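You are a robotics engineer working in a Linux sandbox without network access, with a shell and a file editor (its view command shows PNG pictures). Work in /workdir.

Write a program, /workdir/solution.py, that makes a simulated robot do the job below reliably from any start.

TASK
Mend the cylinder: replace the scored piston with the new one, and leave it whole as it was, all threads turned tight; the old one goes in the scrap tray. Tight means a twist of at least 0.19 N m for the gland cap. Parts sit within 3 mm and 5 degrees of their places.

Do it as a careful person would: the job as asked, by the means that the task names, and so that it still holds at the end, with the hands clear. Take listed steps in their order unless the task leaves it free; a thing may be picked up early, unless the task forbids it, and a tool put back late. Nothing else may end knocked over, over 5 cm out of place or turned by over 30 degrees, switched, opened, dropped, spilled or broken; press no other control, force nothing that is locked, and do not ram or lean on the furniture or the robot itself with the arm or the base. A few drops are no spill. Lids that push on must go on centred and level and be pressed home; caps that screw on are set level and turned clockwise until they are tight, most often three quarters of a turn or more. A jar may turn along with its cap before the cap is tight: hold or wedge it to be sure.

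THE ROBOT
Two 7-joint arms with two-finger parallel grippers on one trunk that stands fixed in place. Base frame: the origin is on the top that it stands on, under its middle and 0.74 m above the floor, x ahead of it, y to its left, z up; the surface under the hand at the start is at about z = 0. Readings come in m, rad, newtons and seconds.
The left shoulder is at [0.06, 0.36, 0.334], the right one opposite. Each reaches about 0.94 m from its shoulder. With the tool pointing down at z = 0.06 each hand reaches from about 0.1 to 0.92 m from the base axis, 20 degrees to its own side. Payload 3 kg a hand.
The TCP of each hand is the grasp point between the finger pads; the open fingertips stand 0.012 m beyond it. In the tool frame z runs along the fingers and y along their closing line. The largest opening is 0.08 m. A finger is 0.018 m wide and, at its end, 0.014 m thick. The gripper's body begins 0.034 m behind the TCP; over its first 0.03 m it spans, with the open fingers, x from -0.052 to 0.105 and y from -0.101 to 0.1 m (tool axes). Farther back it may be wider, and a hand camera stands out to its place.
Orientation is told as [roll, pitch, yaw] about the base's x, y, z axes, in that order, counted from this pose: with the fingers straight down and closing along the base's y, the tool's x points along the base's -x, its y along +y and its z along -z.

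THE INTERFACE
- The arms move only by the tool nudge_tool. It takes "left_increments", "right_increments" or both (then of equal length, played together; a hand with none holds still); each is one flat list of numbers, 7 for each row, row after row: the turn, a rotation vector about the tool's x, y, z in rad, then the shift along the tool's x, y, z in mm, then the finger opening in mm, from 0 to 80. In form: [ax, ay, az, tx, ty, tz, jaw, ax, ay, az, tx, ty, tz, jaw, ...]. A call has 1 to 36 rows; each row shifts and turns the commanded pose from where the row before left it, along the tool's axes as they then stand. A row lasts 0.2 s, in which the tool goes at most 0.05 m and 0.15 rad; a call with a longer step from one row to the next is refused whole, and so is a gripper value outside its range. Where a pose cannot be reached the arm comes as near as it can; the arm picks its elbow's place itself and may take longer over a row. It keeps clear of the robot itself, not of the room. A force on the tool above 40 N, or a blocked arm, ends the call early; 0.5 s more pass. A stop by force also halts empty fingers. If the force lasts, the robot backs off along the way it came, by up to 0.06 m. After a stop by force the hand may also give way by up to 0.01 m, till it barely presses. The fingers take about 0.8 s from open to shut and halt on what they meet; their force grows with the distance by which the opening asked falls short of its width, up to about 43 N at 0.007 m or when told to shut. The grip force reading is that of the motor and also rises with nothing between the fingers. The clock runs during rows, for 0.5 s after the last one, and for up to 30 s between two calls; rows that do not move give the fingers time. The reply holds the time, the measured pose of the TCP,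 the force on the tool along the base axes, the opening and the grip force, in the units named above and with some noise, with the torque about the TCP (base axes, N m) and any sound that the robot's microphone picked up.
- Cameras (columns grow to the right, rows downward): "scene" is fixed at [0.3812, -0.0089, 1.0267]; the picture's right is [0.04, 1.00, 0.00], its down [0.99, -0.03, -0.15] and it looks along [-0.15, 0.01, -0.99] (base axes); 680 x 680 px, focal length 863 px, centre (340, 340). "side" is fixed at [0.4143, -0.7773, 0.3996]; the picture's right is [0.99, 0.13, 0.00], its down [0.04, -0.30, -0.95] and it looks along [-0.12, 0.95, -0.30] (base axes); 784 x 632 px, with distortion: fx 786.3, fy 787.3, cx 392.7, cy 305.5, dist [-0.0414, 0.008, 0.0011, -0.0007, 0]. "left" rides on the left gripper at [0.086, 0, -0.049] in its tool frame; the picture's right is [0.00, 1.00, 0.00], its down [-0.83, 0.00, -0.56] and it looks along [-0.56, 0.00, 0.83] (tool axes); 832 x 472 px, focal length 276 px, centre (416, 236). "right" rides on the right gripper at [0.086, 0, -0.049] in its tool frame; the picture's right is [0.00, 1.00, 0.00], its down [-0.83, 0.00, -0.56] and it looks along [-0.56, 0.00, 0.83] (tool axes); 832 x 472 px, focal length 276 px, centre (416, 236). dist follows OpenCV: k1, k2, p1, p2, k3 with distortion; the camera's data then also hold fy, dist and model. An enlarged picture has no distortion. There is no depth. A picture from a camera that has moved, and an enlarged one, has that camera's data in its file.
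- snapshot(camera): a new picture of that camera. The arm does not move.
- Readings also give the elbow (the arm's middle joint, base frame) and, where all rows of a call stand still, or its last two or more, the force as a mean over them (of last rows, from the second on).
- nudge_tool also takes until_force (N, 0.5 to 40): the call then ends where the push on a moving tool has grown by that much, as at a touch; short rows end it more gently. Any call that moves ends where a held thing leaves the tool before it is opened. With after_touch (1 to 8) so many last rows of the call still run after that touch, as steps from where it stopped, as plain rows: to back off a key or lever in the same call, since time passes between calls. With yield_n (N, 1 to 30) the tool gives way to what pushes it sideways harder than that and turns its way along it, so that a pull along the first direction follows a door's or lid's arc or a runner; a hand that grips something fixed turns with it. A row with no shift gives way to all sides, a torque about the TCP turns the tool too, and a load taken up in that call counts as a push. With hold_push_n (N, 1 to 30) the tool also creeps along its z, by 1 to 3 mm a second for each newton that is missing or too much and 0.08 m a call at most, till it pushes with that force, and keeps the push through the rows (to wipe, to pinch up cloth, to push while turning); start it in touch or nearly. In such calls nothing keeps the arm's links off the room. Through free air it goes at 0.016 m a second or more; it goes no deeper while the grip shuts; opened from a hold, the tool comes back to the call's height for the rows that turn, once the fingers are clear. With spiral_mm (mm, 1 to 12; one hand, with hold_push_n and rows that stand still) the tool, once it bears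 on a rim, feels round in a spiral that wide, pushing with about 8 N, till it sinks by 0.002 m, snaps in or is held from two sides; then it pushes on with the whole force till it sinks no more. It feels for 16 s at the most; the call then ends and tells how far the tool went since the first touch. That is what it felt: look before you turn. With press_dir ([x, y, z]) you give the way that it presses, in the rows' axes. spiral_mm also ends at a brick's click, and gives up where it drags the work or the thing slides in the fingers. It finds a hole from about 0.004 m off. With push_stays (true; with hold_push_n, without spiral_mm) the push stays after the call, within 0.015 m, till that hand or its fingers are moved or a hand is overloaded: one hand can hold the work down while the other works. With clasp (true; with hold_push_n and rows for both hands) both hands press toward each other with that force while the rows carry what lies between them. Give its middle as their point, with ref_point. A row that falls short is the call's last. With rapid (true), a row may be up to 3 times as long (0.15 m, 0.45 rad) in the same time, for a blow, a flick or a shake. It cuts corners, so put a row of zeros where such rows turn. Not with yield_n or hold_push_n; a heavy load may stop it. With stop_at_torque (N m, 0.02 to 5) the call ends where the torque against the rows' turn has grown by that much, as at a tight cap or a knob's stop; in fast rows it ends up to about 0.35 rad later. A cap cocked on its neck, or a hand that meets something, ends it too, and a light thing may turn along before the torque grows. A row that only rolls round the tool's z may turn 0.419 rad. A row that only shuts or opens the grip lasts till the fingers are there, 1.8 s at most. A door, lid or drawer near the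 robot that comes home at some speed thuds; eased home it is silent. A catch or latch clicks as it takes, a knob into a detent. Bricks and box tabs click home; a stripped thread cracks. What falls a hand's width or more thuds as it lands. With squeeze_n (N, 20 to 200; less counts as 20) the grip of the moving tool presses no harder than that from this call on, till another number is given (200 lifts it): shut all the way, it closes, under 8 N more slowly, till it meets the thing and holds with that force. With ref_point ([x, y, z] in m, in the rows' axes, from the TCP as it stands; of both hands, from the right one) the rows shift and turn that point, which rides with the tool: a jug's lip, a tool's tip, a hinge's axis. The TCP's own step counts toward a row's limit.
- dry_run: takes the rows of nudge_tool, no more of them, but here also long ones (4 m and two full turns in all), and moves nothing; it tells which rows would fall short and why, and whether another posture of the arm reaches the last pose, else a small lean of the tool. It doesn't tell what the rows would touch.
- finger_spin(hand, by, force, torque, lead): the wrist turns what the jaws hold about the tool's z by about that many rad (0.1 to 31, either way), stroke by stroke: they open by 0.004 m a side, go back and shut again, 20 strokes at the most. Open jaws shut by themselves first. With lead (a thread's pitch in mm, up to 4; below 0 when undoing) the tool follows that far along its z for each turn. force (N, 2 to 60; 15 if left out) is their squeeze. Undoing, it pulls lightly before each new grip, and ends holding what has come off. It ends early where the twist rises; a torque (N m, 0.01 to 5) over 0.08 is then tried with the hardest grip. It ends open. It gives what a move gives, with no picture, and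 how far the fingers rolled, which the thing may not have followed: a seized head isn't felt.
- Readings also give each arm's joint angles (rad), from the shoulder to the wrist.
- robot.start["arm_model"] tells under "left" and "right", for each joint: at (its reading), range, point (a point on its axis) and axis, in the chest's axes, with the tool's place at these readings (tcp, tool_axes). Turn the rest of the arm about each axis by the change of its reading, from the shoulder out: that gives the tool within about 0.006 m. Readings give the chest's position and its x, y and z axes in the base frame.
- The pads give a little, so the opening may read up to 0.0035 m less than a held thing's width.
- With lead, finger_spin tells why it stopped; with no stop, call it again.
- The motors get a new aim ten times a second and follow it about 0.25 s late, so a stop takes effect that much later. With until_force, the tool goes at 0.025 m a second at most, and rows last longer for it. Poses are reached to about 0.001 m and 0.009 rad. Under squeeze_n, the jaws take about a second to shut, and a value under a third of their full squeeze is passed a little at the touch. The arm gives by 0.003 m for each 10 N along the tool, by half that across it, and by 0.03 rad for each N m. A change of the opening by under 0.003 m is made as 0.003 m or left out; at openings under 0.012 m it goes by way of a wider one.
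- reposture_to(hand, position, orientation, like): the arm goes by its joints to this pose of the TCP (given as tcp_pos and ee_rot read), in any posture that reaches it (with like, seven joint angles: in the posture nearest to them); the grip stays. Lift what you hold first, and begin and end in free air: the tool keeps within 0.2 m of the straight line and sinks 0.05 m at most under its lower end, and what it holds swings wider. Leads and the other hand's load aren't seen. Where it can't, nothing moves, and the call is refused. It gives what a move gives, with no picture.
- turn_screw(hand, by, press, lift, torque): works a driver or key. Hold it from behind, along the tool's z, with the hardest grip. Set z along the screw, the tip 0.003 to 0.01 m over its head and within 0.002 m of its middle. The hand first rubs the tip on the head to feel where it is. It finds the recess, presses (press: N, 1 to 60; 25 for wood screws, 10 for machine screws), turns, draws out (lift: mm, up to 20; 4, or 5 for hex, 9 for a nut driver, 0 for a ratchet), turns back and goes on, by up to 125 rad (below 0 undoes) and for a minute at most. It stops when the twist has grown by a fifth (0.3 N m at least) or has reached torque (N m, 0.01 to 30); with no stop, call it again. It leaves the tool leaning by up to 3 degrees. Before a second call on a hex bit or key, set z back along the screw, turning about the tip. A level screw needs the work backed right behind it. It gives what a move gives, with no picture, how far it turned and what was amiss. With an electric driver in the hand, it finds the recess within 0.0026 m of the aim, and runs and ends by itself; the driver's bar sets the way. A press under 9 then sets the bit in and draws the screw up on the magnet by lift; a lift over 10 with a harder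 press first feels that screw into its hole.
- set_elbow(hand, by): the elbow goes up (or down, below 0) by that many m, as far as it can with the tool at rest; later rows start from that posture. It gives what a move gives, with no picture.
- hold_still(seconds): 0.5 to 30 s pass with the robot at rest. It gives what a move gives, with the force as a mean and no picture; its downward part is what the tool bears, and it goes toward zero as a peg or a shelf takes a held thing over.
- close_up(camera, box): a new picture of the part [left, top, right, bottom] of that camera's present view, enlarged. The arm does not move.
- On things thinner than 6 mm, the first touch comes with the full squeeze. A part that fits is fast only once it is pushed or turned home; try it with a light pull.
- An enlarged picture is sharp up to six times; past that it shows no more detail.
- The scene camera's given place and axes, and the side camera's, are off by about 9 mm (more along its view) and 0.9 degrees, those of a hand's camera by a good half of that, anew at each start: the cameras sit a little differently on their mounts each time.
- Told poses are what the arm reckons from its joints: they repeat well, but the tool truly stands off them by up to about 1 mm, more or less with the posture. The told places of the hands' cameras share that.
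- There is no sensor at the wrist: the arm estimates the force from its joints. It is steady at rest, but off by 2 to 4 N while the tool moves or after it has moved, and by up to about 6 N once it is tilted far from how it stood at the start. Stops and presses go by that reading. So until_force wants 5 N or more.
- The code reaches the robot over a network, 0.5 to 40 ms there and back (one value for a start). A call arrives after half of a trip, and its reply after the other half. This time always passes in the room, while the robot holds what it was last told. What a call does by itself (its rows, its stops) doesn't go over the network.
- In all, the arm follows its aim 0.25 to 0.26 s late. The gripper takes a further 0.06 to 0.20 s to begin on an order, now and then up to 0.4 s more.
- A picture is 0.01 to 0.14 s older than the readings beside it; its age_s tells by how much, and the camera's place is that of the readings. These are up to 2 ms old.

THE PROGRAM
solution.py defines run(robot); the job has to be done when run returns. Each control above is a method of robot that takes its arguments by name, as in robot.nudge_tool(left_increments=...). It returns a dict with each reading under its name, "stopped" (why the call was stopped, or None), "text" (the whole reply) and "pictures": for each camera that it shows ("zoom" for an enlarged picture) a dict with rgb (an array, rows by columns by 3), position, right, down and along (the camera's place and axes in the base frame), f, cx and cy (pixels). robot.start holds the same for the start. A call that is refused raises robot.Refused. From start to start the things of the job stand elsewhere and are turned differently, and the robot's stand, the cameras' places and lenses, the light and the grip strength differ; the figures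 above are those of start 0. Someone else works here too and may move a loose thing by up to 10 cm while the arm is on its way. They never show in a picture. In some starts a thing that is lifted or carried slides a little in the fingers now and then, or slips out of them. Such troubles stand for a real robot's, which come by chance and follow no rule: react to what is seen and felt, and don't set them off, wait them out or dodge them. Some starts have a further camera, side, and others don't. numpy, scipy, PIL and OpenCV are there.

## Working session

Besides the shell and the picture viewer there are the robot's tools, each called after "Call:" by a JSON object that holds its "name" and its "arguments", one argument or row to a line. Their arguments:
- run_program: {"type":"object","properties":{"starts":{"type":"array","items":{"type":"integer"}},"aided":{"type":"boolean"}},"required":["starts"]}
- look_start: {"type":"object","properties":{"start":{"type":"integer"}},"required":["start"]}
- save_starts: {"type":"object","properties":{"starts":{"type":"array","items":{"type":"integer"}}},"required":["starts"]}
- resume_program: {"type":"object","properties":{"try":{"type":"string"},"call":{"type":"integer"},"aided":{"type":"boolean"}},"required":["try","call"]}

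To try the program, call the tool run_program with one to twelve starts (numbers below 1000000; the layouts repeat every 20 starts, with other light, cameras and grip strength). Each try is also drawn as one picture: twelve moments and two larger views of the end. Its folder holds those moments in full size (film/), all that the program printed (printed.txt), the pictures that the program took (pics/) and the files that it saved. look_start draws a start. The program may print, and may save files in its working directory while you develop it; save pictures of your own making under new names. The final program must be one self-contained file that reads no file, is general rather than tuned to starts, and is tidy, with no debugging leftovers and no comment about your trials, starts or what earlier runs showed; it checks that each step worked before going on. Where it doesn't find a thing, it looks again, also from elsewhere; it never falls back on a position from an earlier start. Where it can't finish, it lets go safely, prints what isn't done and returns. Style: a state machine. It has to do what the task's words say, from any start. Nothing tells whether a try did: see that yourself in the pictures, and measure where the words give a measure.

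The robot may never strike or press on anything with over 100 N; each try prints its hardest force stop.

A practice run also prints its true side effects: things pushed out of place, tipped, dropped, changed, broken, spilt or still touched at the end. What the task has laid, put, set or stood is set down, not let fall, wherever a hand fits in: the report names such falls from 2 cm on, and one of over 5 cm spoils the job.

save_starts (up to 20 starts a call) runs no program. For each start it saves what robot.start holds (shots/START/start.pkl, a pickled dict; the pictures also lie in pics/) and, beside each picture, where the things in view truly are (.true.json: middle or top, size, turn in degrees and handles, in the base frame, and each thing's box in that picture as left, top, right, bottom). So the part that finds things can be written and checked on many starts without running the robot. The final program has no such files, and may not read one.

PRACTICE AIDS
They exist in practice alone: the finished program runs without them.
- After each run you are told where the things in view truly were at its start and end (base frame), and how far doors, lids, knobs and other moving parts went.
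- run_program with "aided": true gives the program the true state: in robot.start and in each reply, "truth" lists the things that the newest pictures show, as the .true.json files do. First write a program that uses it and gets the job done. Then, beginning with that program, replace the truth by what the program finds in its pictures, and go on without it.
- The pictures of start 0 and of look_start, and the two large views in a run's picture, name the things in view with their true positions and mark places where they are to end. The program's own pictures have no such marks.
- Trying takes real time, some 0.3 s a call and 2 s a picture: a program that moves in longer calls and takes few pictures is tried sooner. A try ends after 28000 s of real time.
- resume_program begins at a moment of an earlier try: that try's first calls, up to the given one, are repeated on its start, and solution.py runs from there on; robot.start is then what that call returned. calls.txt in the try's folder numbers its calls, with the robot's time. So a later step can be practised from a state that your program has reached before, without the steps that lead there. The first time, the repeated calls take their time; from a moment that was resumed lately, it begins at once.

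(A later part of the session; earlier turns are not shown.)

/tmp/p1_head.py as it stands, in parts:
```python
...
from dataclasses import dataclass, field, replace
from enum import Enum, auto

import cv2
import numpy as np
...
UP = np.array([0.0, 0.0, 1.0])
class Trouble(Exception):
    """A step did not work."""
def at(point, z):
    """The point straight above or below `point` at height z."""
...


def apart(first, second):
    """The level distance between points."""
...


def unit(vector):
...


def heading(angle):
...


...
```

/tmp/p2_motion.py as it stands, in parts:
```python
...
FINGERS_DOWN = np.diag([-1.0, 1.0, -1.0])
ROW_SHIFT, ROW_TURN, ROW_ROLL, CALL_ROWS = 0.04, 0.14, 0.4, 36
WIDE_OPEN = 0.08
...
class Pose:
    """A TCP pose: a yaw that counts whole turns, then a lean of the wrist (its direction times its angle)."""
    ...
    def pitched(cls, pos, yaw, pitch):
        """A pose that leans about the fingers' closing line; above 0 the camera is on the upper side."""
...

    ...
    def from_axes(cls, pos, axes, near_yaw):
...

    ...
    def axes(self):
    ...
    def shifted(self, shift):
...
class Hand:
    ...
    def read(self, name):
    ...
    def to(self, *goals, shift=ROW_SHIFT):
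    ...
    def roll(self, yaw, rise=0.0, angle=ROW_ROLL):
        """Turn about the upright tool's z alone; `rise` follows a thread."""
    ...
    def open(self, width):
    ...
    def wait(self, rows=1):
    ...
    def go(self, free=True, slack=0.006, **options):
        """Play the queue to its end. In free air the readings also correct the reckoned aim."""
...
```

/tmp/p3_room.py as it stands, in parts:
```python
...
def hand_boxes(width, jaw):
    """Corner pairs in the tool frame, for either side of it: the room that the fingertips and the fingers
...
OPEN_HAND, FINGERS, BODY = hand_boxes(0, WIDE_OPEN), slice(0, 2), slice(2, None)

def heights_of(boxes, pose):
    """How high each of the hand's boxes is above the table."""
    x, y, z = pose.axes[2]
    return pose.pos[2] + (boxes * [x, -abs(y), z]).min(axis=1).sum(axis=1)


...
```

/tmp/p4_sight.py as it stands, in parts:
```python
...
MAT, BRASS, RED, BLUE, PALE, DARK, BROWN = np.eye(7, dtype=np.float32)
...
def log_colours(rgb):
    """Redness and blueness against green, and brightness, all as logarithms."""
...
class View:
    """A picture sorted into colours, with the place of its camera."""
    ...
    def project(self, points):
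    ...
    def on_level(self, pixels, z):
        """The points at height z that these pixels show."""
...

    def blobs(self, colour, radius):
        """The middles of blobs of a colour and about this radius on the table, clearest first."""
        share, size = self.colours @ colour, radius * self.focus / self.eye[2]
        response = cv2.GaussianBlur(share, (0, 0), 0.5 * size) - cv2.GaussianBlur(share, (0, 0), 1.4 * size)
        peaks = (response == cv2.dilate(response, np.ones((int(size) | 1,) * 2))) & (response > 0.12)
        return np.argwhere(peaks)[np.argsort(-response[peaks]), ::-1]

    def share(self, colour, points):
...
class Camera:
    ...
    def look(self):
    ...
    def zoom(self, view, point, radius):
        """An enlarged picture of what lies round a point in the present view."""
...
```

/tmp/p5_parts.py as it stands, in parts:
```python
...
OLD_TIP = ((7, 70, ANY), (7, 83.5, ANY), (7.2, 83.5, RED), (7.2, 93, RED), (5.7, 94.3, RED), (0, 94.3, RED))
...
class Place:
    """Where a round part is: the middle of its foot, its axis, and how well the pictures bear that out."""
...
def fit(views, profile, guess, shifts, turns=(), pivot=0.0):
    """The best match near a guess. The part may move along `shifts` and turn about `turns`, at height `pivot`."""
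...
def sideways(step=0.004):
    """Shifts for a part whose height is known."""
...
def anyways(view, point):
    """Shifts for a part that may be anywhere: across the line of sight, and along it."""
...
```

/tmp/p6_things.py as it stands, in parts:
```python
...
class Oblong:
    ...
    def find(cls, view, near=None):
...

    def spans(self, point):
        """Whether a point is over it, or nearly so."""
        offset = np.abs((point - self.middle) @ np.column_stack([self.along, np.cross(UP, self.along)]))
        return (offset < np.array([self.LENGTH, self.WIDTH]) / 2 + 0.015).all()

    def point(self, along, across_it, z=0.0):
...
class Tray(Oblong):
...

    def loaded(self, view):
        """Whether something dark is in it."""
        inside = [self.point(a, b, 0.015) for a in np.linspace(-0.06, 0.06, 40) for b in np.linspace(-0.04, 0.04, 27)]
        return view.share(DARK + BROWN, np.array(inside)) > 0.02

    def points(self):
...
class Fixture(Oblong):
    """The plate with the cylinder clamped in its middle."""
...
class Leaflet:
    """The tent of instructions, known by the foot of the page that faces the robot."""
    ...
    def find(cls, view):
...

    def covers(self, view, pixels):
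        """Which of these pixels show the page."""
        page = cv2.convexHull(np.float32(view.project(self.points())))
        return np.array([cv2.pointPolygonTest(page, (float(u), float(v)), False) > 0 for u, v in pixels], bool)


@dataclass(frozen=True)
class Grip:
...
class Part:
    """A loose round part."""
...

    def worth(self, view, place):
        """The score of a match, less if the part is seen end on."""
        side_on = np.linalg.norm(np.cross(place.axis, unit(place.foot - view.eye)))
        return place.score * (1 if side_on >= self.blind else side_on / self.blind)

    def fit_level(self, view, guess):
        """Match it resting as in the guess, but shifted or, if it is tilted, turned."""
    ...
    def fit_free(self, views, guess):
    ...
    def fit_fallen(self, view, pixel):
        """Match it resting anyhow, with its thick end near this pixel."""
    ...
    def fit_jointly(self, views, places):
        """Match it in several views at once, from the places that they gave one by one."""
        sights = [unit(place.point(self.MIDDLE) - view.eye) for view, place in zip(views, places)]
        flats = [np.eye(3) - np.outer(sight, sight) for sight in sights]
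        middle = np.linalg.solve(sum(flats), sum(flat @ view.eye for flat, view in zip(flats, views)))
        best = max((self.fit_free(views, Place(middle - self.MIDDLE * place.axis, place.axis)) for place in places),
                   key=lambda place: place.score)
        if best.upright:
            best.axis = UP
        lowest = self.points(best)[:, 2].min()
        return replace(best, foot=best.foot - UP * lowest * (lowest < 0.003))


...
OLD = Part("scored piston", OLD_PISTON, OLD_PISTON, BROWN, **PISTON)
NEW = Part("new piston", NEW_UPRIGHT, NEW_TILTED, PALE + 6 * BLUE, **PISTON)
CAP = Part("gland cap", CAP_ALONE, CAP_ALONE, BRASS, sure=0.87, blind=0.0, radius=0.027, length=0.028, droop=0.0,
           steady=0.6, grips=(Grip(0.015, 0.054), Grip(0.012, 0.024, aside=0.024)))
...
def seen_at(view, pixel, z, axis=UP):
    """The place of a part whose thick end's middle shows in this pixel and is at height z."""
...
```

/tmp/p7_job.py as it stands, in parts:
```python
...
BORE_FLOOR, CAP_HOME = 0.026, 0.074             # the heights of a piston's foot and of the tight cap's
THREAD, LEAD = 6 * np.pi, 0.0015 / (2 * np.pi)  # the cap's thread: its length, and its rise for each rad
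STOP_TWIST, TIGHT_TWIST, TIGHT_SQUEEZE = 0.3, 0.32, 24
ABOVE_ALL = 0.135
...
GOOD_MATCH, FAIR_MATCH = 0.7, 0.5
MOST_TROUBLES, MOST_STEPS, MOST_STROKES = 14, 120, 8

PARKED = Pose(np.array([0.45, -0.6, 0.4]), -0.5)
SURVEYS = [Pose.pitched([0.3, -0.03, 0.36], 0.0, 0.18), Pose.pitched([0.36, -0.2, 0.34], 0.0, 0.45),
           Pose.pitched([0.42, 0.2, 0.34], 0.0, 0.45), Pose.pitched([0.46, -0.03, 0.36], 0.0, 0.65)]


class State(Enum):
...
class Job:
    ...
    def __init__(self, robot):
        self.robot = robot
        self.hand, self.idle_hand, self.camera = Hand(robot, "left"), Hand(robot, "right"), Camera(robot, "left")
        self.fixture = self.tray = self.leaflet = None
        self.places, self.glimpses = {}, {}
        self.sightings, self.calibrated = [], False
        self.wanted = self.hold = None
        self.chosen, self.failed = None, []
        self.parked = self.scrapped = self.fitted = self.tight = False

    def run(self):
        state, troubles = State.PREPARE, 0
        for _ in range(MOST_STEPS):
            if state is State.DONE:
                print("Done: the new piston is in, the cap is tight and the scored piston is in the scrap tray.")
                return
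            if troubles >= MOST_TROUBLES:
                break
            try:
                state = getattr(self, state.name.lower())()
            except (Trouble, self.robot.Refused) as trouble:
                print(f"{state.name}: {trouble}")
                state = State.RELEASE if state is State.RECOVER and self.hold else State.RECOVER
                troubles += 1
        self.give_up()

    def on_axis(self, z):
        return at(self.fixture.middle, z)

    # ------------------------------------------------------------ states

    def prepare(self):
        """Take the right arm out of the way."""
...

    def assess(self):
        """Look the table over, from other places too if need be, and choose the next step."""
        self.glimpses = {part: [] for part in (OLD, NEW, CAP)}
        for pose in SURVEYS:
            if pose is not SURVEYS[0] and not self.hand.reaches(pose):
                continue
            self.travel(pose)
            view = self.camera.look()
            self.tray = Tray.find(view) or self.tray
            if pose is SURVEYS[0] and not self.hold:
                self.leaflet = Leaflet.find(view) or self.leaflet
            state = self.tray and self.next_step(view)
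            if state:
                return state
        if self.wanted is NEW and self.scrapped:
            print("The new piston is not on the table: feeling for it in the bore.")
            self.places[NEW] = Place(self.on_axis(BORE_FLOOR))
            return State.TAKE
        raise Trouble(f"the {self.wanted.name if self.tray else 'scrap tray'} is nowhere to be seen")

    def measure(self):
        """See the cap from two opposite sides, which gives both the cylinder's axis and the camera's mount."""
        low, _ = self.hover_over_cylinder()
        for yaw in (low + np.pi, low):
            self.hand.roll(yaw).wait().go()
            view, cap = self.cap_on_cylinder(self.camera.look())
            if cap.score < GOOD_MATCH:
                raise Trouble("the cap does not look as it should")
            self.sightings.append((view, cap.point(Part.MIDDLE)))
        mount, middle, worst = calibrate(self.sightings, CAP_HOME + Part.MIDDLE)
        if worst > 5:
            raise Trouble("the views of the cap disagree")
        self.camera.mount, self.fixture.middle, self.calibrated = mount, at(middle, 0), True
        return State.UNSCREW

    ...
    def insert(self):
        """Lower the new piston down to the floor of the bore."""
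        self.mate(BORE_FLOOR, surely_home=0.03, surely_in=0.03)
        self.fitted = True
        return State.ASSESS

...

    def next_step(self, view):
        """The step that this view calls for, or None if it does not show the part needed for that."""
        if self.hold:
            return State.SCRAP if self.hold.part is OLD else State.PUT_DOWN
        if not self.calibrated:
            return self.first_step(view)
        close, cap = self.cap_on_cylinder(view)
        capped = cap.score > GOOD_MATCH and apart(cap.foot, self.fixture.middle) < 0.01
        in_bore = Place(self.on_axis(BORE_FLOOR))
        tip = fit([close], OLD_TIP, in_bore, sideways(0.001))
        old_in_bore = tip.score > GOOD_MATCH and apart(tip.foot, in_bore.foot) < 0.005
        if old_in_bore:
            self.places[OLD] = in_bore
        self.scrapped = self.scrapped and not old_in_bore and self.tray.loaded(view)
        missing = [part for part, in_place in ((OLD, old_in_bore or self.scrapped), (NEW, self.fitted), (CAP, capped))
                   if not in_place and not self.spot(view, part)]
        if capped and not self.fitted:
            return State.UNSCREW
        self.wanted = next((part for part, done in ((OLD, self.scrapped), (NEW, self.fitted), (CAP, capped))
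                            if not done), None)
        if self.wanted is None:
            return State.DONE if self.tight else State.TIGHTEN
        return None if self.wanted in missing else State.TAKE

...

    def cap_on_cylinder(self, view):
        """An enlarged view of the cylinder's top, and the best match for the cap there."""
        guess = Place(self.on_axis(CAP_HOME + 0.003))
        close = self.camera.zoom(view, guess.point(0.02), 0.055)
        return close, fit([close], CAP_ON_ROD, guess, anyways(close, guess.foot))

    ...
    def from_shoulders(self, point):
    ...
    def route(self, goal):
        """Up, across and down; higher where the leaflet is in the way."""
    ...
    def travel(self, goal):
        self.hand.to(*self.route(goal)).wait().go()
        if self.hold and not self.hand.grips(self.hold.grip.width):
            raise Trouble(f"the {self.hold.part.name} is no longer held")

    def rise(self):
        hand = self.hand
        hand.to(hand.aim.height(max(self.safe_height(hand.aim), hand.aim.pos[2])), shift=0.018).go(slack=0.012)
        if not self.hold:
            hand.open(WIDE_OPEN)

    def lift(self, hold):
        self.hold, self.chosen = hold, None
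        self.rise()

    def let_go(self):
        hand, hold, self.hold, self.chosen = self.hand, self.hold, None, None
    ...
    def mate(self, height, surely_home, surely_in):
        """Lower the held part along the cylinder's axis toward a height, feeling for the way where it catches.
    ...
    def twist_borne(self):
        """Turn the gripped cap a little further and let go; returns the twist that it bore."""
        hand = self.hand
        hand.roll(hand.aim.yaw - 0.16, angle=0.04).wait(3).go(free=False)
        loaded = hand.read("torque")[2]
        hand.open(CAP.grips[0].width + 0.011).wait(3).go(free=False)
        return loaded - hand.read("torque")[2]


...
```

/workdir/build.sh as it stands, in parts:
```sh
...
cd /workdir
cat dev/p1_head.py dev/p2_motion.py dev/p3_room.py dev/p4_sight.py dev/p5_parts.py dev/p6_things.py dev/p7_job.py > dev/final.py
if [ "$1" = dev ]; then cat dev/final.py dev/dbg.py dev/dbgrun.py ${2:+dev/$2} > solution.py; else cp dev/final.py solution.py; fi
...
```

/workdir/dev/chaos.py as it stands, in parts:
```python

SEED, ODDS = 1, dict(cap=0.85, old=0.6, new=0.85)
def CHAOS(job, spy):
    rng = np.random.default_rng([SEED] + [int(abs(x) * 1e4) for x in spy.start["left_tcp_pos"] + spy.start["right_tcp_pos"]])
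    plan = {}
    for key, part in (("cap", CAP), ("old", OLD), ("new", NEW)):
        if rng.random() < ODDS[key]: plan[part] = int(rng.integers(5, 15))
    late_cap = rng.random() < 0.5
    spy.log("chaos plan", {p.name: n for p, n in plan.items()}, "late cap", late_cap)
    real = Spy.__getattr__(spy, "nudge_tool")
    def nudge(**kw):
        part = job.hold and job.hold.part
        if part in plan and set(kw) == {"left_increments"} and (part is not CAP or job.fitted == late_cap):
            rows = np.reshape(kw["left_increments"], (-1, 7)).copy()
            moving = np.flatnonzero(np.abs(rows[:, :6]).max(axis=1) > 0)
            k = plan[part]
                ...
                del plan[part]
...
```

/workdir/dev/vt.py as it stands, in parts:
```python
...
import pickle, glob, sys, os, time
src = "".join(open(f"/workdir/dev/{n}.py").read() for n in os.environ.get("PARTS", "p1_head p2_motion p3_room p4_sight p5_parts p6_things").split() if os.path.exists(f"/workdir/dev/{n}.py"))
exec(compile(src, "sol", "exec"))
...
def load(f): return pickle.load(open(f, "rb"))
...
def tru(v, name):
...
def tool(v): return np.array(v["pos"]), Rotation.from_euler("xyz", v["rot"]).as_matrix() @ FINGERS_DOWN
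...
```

View /workdir/pics/m.png

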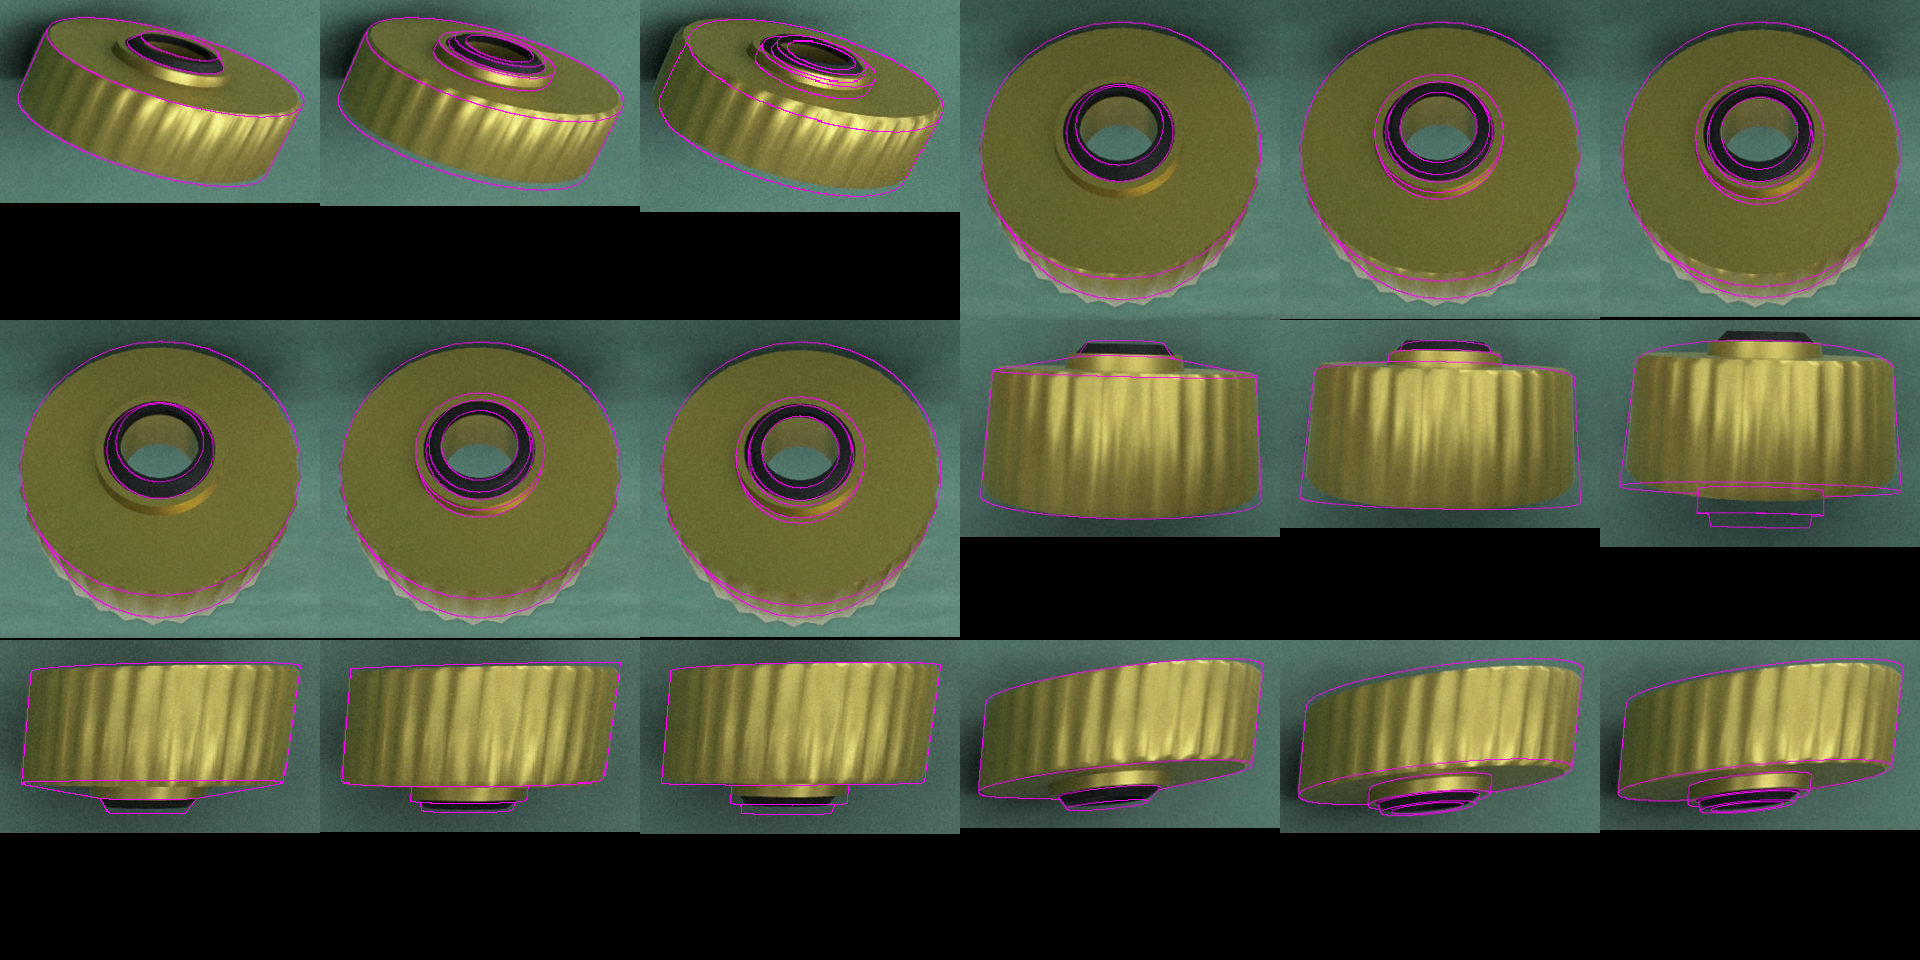

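```bash
cd /workdir && python3 - <<'EOF'
import re
def sub(path, old, new, count=1):
    s = open(path).read()
    assert s.count(old) >= 1, (path, old)
    assert count != 1 or s.count(old) == 1, (path, old, s.count(old))
    open(path, "w").write(s.replace(old, new))

# ---- room
sub("dev/p3_room.py", '''def heights_of(boxes, pose):''', '''def finger_outlines(pose):
    """The corners of each open finger."""
    corners = np.array([corner for box in hand_boxes(WIDE_OPEN, WIDE_OPEN)[FINGERS] for corner in product(*box.T)])
    return [pose.pos + (corners * [1, side, 1]) @ pose.axes.T for side in (1, -1)]


def heights_of(boxes, pose):''')
sub("dev/p1_head.py", "from enum import Enum, auto\n", "from enum import Enum, auto\nfrom itertools import product\n")

# ---- sight
sub("dev/p4_sight.py", '''    def blobs(self, colour, radius):
        """The middles of blobs of a colour and about this radius on the table, clearest first."""
        share, size = self.colours @ colour, radius * self.focus / self.eye[2]
        response = cv2.GaussianBlur(share, (0, 0), 0.5 * size) - cv2.GaussianBlur(share, (0, 0), 1.4 * size)
        peaks = (response == cv2.dilate(response, np.ones((int(size) | 1,) * 2))) & (response > 0.12)
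        return np.argwhere(peaks)[np.argsort(-response[peaks]), ::-1]
''', '''    def blobs(self, colour, radius, least=0.12):
        """The middles of whole blobs of a colour and about this radius on the table, clearest first."""
        share, size = self.colours @ colour, int(radius * self.focus / self.eye[2]) | 1
        response = cv2.GaussianBlur(share, (0, 0), 0.5 * size) - cv2.GaussianBlur(share, (0, 0), 1.4 * size)
        peaks = (response == cv2.dilate(response, np.ones((size, size)))) & (response > least)
        peaks = np.pad(peaks[size:-size, size:-size], size)
        return np.argwhere(peaks)[np.argsort(-response[peaks]), ::-1]

    def covered(self, pixels, points):
        """Which pixels lie within the outline of these points."""
        outline = cv2.convexHull(np.float32(self.project(points)))
        return np.array([cv2.pointPolygonTest(outline, (float(u), float(v)), False) > 0 for u, v in pixels], bool)
''')

# ---- things
p = "dev/p6_things.py"
sub(p, '''    def spans(self, point):
        """Whether a point is over it, or nearly so."""
        offset = np.abs((point - self.middle) @ np.column_stack([self.along, np.cross(UP, self.along)]))
        return (offset < np.array([self.LENGTH, self.WIDTH]) / 2 + 0.015).all()
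''', '''    def spans(self, point, margin=0.015):
        """Whether a point is over it, or within a margin of that."""
        offset = np.abs((point - self.middle) @ np.column_stack([self.along, np.cross(UP, self.along)]))
        return (offset < np.array([self.LENGTH, self.WIDTH]) / 2 + margin).all()
''')
sub(p, '''    def loaded(self, view):
        """Whether something dark is in it."""
        inside = [self.point(a, b, 0.015) for a in np.linspace(-0.06, 0.06, 40) for b in np.linspace(-0.04, 0.04, 27)]
        return view.share(DARK + BROWN, np.array(inside)) > 0.02
''', '''    def holds(self, view, part):
        """Whether a part's thick end shows clearly in it."""
        blobs = view.blobs(part.colour, part.radius, least=0.31)
        return any(self.spans(point, margin=0) for point in view.on_level(blobs, part.radius))
''')
sub(p, '''

    def covers(self, view, pixels):
        """Which of these pixels show the page."""
        page = cv2.convexHull(np.float32(view.project(self.points())))
        return np.array([cv2.pointPolygonTest(page, (float(u), float(v)), False) > 0 for u, v in pixels], bool)
''', "\n")
sub(p, '''    def worth(self, view, place):
        """The score of a match, less if the part is seen end on."""
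        side_on = np.linalg.norm(np.cross(place.axis, unit(place.foot - view.eye)))
        return place.score * (1 if side_on >= self.blind else side_on / self.blind)
''', '''    def worth(self, view, place, wariness=2):
        """The score of a match, less if the part is seen end on."""
        side_on, blind = np.linalg.norm(np.cross(place.axis, unit(place.foot - view.eye))), wariness * self.blind
        return place.score * (1 if side_on >= blind else side_on / blind)
''')
sub(p, '''        middle = np.linalg.solve(sum(flats), sum(flat @ view.eye for flat, view in zip(flats, views)))
        best = max((self.fit_free(views, Place(middle - self.MIDDLE * place.axis, place.axis)) for place in places),
                   key=lambda place: place.score)
''', '''        middle = np.linalg.solve(sum(flats), sum(flat @ view.eye for flat, view in zip(flats, views)))
        if np.linalg.norm(flats[0] @ (middle - views[0].eye)) > 0.008 or not -0.02 < middle[2] < 0.14:
            return Place(middle)
        best = max((self.fit_free(views, Place(middle - self.MIDDLE * place.axis, place.axis)) for place in places),
                   key=lambda place: place.score)
        best = max(best, self.fit_free(views, Place(best.point(0.022), -best.axis)), key=lambda place: place.score)
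''')
sub(p, '''"""Match it in several views at once, from the places that they gave one by one."""''',
       '''"""Match it in two views at once, either way round, if the places that they gave one by one agree."""''')

# ---- job
p = "dev/p7_job.py"
sub(p, "STOP_TWIST, TIGHT_TWIST, TIGHT_SQUEEZE = 0.3, 0.32, 24", "STOP_TWIST, TIGHT_TWIST, TIGHT_SQUEEZE = 0.3, 0.38, 24")
sub(p, "MOST_TROUBLES, MOST_STEPS, MOST_STROKES = 14, 120, 8", "MOST_TROUBLES, MOST_STEPS, MOST_STROKES = 30, 250, 8")
sub(p, '''SURVEYS = [Pose.pitched([0.3, -0.03, 0.36], 0.0, 0.18), Pose.pitched([0.36, -0.2, 0.34], 0.0, 0.45),
           Pose.pitched([0.42, 0.2, 0.34], 0.0, 0.45), Pose.pitched([0.46, -0.03, 0.36], 0.0, 0.65)]
''', '''OVERVIEW = Pose.pitched([0.3, -0.03, 0.36], 0.0, 0.18)
SIDE_VIEWS = (Pose.pitched([0.36, -0.2, 0.34], 0.0, 0.45), Pose.pitched([0.42, 0.2, 0.34], 0.0, 0.45),
              Pose.pitched([0.46, -0.03, 0.36], 0.0, 0.65))
''')
sub(p, '''        self.places, self.glimpses = {}, {}
''', '''        self.places, self.unfound = {}, {}
''')
sub(p, '''        self.chosen, self.failed = None, []
        self.parked = self.scrapped = self.fitted = self.tight = False

    def run(self):
        state, troubles = State.PREPARE, 0
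''', '''        self.chosen, self.failed, self.troubles = None, [], 0
        self.parked = self.scrapped = self.fitted = self.capped = self.tight = False

    def run(self):
        state = State.PREPARE
''')
sub(p, "            if troubles >= MOST_TROUBLES:", "            if self.troubles >= MOST_TROUBLES:")
sub(p, "                troubles += 1\n", "                self.troubles += 1\n")
s = open(p).read()
a, b = s.index("    def assess(self):"), s.index("    def measure(self):")
s = s[:a] + '''    def assess(self):
        """Look the table over, from other places too till every part is accounted for, and choose the next step."""
        finders = {CAP: self.find_cap, OLD: self.find_old, NEW: self.find_new}
        self.unfound = {part: [] for part in finders}
        for pose in self.viewpoints():
            self.travel(pose)
            view = self.camera.look()
            self.tray = Tray.find(view) or self.tray
            if self.hold:
                return State.SCRAP if self.hold.part is OLD else State.PUT_DOWN
            if pose is OVERVIEW:
                self.leaflet = Leaflet.find(view) or self.leaflet
            if not self.calibrated and CAP in self.unfound:
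                self.find_cylinder(view)
            if self.fixture and self.tray:
                self.unfound = {part: glimpses for part, glimpses in self.unfound.items() if not finders[part](view)}
            if not self.unfound:
                break
        return self.next_step()

''' + s[b:]
a, b = s.index("    def next_step(self, view):"), s.index("    def cap_on_cylinder(self, view):")
s = s[:a] + '''    def viewpoints(self):
        """The overview, then other poses in reach, which shift a little with every trouble."""
        yield OVERVIEW
        shift = 0.04 * heading(2.4 * self.troubles) * bool(self.troubles)
        yield from filter(self.hand.reaches, (pose.shifted(shift) for pose in SIDE_VIEWS))

    def next_step(self):
        """The step that is due. A scored piston that is nowhere to be seen does not hold up the others."""
        if not (self.fixture and self.tray):
            raise Trouble(f"the {'cylinder' if self.tray else 'scrap tray'} is nowhere to be seen")
        if not self.calibrated and not self.unfound:
            return State.MEASURE
        if self.calibrated and self.capped and not self.tight or self.capped and self.calibrated and not self.fitted:
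            return State.TIGHTEN if self.fitted else State.UNSCREW
        due = [part for part, done in ((OLD, self.scrapped), (NEW, self.fitted), (CAP, self.capped)) if not done]
        if not due:
            return State.DONE
        self.wanted = due[1] if due[0] is OLD and OLD in self.unfound and due[1:] else due[0]
        if self.calibrated and self.wanted is NEW and NEW not in self.places:
            print("The new piston is not on the table: feeling for it in the bore.")
            self.places[NEW] = self.in_bore()
        elif self.wanted in self.unfound or not self.calibrated:
            raise Trouble(f"the {' and the '.join(part.name for part in self.unfound)} cannot be seen")
        return State.TAKE

    def find_cylinder(self, view):
        """Find the cylinder by its cap and its plate."""
        for close, pixel in self.close_looks(view, CAP):
            cap = fit([close], CAP_ON_ROD, seen_at(close, pixel, CAP_HOME + Part.MIDDLE), sideways())
            self.fixture = Fixture.find(view, near=cap.foot) if cap.score > GOOD_MATCH else None
            if self.fixture:
                self.fixture.middle = at(cap.foot, 0)
                self.sightings = [(close, fit([close], CAP_ON_ROD, cap, anyways(close, cap.foot)).point(Part.MIDDLE))]
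                return

    def find_cap(self, view):
        _, cap = self.cap_on_cylinder(view)
        self.capped = cap.score > GOOD_MATCH and apart(cap.foot, self.fixture.middle) < 0.01
        return self.capped or self.spot(view, CAP)

    def find_old(self, view):
        """The scored piston is in the bore if its red tip shows there."""
        if self.capped and not self.fitted:
            return True
        if self.tray.holds(view, OLD):
            self.scrapped = True
            return True
        in_bore = self.in_bore()
        tip = fit([self.camera.zoom(view, in_bore.point(OLD.length), 0.055)], OLD_TIP, in_bore, sideways(0.001))
        if tip.score > GOOD_MATCH and apart(tip.foot, in_bore.foot) < 0.005:
            self.places[OLD] = in_bore
        elif not self.spot(view, OLD):
            return False
        self.scrapped = False
        return True

    def find_new(self, view):
        return self.fitted or self.spot(view, NEW)

    def close_looks(self, view, part):
        """Enlarged views of the blobs that may be a part, each with the blob's pixel.

        The robot's own fingers and bases are left out, and so are the likenesses printed on the leaflet.
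        """
        blobs = view.blobs(part.colour, part.radius)
        spots = view.on_level(blobs, part.radius)
        likely = (spots[:, 0] > 0.03) & (spots[:, 0] < 0.66) & (np.abs(spots[:, 1]) < 0.55)
        likely &= self.from_shoulders(spots) > 0.11
        for points in finger_outlines(self.hand.pose) + ([self.leaflet.points()] if self.leaflet else []):
            likely &= ~view.covered(blobs, points)
        for spot in spots[likely][:5]:
            close = self.camera.zoom(view, spot, 0.02 + part.length)
            yield close, close.project(spot)

    def spot(self, view, part):
        """Note where a loose part is; returns whether that is known well enough to grip it.

        One view will do if it stands on the table, and two from different places if it rests any other way.
        """
        looks, earlier = [], list(self.unfound[part])
        for close, pixel in self.close_looks(view, part):
            place = part.fit_level(close, seen_at(close, pixel, Part.MIDDLE))
            on_table = not (self.fixture.spans(place.foot) or self.tray.spans(place.foot))
            if on_table and part.worth(close, place, wariness=1) > part.sure:
                self.places[part] = place
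                return True
            looks.append((close, pixel))
        for close, pixel in looks:
            place = part.fit_fallen(close, pixel)
            if part.worth(close, place) > FAIR_MATCH:
                self.unfound[part].append((close, place))
                for other_view, other in earlier:
                    joint = part.fit_jointly([close, other_view], [place, other])
                    if joint.score > max(FAIR_MATCH, 0.42 * (place.score + other.score)):
                        self.places[part] = joint
                        return True
        return False

''' + s[b:]
open(p, "w").write(s)
sub(p, '''        return at(self.fixture.middle, z)
''', '''        return at(self.fixture.middle, z)

    def in_bore(self):
        return Place(self.on_axis(BORE_FLOOR))
''')
sub(p, '''        self.mate(BORE_FLOOR, surely_home=0.03, surely_in=0.03)
        self.fitted = True
''', '''        self.mate(BORE_FLOOR, surely_home=0.005, surely_in=0.03)
        self.places[NEW], self.fitted = self.in_bore(), True
''')
sub(p, '''        self.hold, self.chosen = hold, None
        self.rise()
''', '''        self.hold, self.chosen = hold, None
        self.places.pop(hold.part, None)
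        self.rise()
''')
sub(p, '''        self.hand.to(*self.route(goal)).wait().go()
''', '''        self.hand.to(*self.route(goal), shift=CARRY_SHIFT if self.hold else ROW_SHIFT).wait().go()
''')
sub(p, "hand.aim.pos[2])), shift=0.018).go(slack=0.012)", "hand.aim.pos[2])), shift=CARRY_SHIFT).go(slack=0.012)")
sub("dev/p2_motion.py", "ROW_SHIFT, ROW_TURN, ROW_ROLL, CALL_ROWS = 0.04, 0.14, 0.4, 36", "ROW_SHIFT, CARRY_SHIFT, ROW_TURN, ROW_ROLL, CALL_ROWS = 0.04, 0.018, 0.14, 0.4, 36")
sub(p, "hand.roll(hand.aim.yaw - 0.16, angle=0.04)", "hand.roll(hand.aim.yaw - 0.28, angle=0.04)")
EOF
grep -n "def next_step" -A22 dev/p7_job.py
```

```text
312:    def next_step(self):
313-        """The step that is due. A scored piston that is nowhere to be seen does not hold up the others."""
314-        if not (self.fixture and self.tray):
315-            raise Trouble(f"the {'cylinder' if self.tray else 'scrap tray'} is nowhere to be seen")
316-        if not self.calibrated and not self.unfound:
317-            return State.MEASURE
318-        if self.calibrated and self.capped and not self.tight or self.capped and self.calibrated and not self.fitted:
319-            return State.TIGHTEN if self.fitted else State.UNSCREW
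320-        due = [part for part, done in ((OLD, self.scrapped), (NEW, self.fitted), (CAP, self.capped)) if not done]
321-        if not due:
322-            return State.DONE
323-        self.wanted = due[1] if due[0] is OLD and OLD in self.unfound and due[1:] else due[0]
324-        if self.calibrated and self.wanted is NEW and NEW not in self.places:
325-            print("The new piston is not on the table: feeling for it in the bore.")
326-            self.places[NEW] = self.in_bore()
327-        elif self.wanted in self.unfound or not self.calibrated:
328-            raise Trouble(f"the {' and the '.join(part.name for part in self.unfound)} cannot be seen")
329-        return State.TAKE
330-
331-    def find_cylinder(self, view):
332-        """Find the cylinder by its cap and its plate."""
333-        for close, pixel in self.close_looks(view, CAP):
334-            cap = fit([close], CAP_ON_ROD, seen_at(close, pixel, CAP_HOME + Part.MIDDLE), sideways())
```

```bash
cd /workdir && python3 - <<'EOF'
p = "dev/p7_job.py"
s = open(p).read()
a, b = s.index("    def next_step(self):"), s.index("    def find_cylinder(self, view):")
s = s[:a] + '''    def next_step(self):
        """The step that is due. A scored piston that is nowhere to be seen does not hold up the others."""
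        if not (self.fixture and self.tray):
            raise Trouble(f"the {'cylinder' if self.tray else 'scrap tray'} is nowhere to be seen")
        if not self.calibrated:
            self.insist_on(NEW)
            return State.MEASURE
        if self.capped and not self.fitted:
            return State.UNSCREW
        if self.capped and not self.tight:
            return State.TIGHTEN
        due = [part for part, done in ((OLD, self.scrapped), (NEW, self.fitted), (CAP, self.capped)) if not done]
        if not due:
            return State.DONE
        self.wanted = next((part for part in due if part is not OLD or OLD not in self.unfound), OLD)
        if self.wanted is NEW and NEW not in self.places:
            print("The new piston is not on the table: feeling for it in the bore.")
            self.places[NEW] = self.in_bore()
        else:
            self.insist_on(self.wanted)
        return State.TAKE

    def insist_on(self, part):
        if part in self.unfound:
            raise Trouble(f"the {part.name} is nowhere to be seen")

''' + s[b:]
a, b = s.index("    def find_old(self, view):"), s.index("    def find_new(self, view):")
s = s[:a] + '''    def find_old(self, view):
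        """The scored piston is in the bore if the cap has not been off or its red tip shows there."""
        if self.capped and not self.fitted:
            return True
        in_bore = self.in_bore()
        tip = fit([self.camera.zoom(view, in_bore.point(OLD.length), 0.055)], OLD_TIP, in_bore, sideways(0.001))
        if tip.score > GOOD_MATCH and apart(tip.foot, in_bore.foot) < 0.005:
            self.places[OLD], self.scrapped = in_bore, False
        elif self.tray.holds(view, OLD):
            self.scrapped = True
        elif self.spot(view, OLD):
            self.scrapped = False
        else:
            return False
        return True

''' + s[b:]
open(p, "w").write(s)
s = open("dev/chaos.py").read()
s = s.replace("SEED, ODDS = 1, dict(cap=0.85, old=0.6, new=0.85)", "SEED, ODDS = 2, dict(cap=0.8, old=0.9, new=0.7)").replace("rng.integers(5, 15)", "rng.integers(4, 16)")
open("dev/chaos.py", "w").write(s)
EOF
./build.sh dev chaos.py && cat > /tmp/d2.py <<'EOF'
import sys, os; sys.path.insert(0,'/workdir/dev')
from vt import *
bad=0;n=0
for d in sorted(glob.glob('/workdir/runs/01[45]_start*')):
    fs=sorted(glob.glob(d+'/v*_assess.pkl'))
    mat=np.median(log_colours(load(fs[0])["cam"]["rgb"][:236]),axis=(0,1))
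    seen=set(); old=None; out=[]; tray=None
    for f in fs:
        v=load(f)
        if v['cam']['f']>300 or v['opening']<0.07: continue
        o=tru(v,'scored piston'); old=o if o is not None else old
        key=(tuple(np.round(old,2)),tuple(np.round(v['pos'],1)))
        if key in seen: continue
        seen.add(key)
        view=View(v['cam'],mat,np.zeros(6)); tray=Tray.find(view) or tray
        out.append(('IN' if tray.spans(old,0) else 'out')+':'+str(int(tray.holds(view,OLD))))
    print(d[-11:],' '.join(out))
v=load(fs[0]); view=View(v['cam'],mat,np.zeros(6)); p,R=tool(v); im=v['cam']['rgb'][:,:,::-1].copy()
for pts in finger_outlines(Pose.from_axes(p,R,0)):
    cv2.polylines(im,[np.int32(cv2.convexHull(np.float32(view.project(pts))))],True,(255,0,255))
cv2.imwrite('/workdir/pics/m.png',im)
EOF
python3 /tmp/d2.py
```

```text
built
/014_start0 out:0 IN:1
/014_start1 out:0 out:0 IN:1 IN:1
/014_start2 out:0 IN:1
/014_start3 out:0 IN:1
/014_start4 out:0 out:0 IN:1
/014_start8 out:0 IN:1
015_start10 out:0 out:0 IN:1 IN:1 IN:1 IN:1
015_start11 out:0 IN:1 IN:1 IN:1
015_start12 out:0 out:0 IN:1
015_start13 out:0 out:0 out:0 IN:1 IN:1
015_start14 out:0 out:0 out:0 out:0 IN:1 IN:1 IN:1 IN:1
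015_start15 out:0 IN:1 IN:1 IN:1 IN:1
015_start16 out:0 IN:1 IN:1 IN:1 IN:1
015_start18 out:0 out:0 IN:1 IN:1 IN:1 IN:1 IN:1 IN:1
/015_start5 out:0 out:0 out:0 IN:1 IN:1 IN:1 IN:1
/015_start6 out:0 IN:1 IN:1
/015_start7 out:0 IN:1 IN:1 IN:1 IN:1 IN:1 IN:1 IN:1 IN:1
/015_start9 out:0 IN:1 IN:1
```

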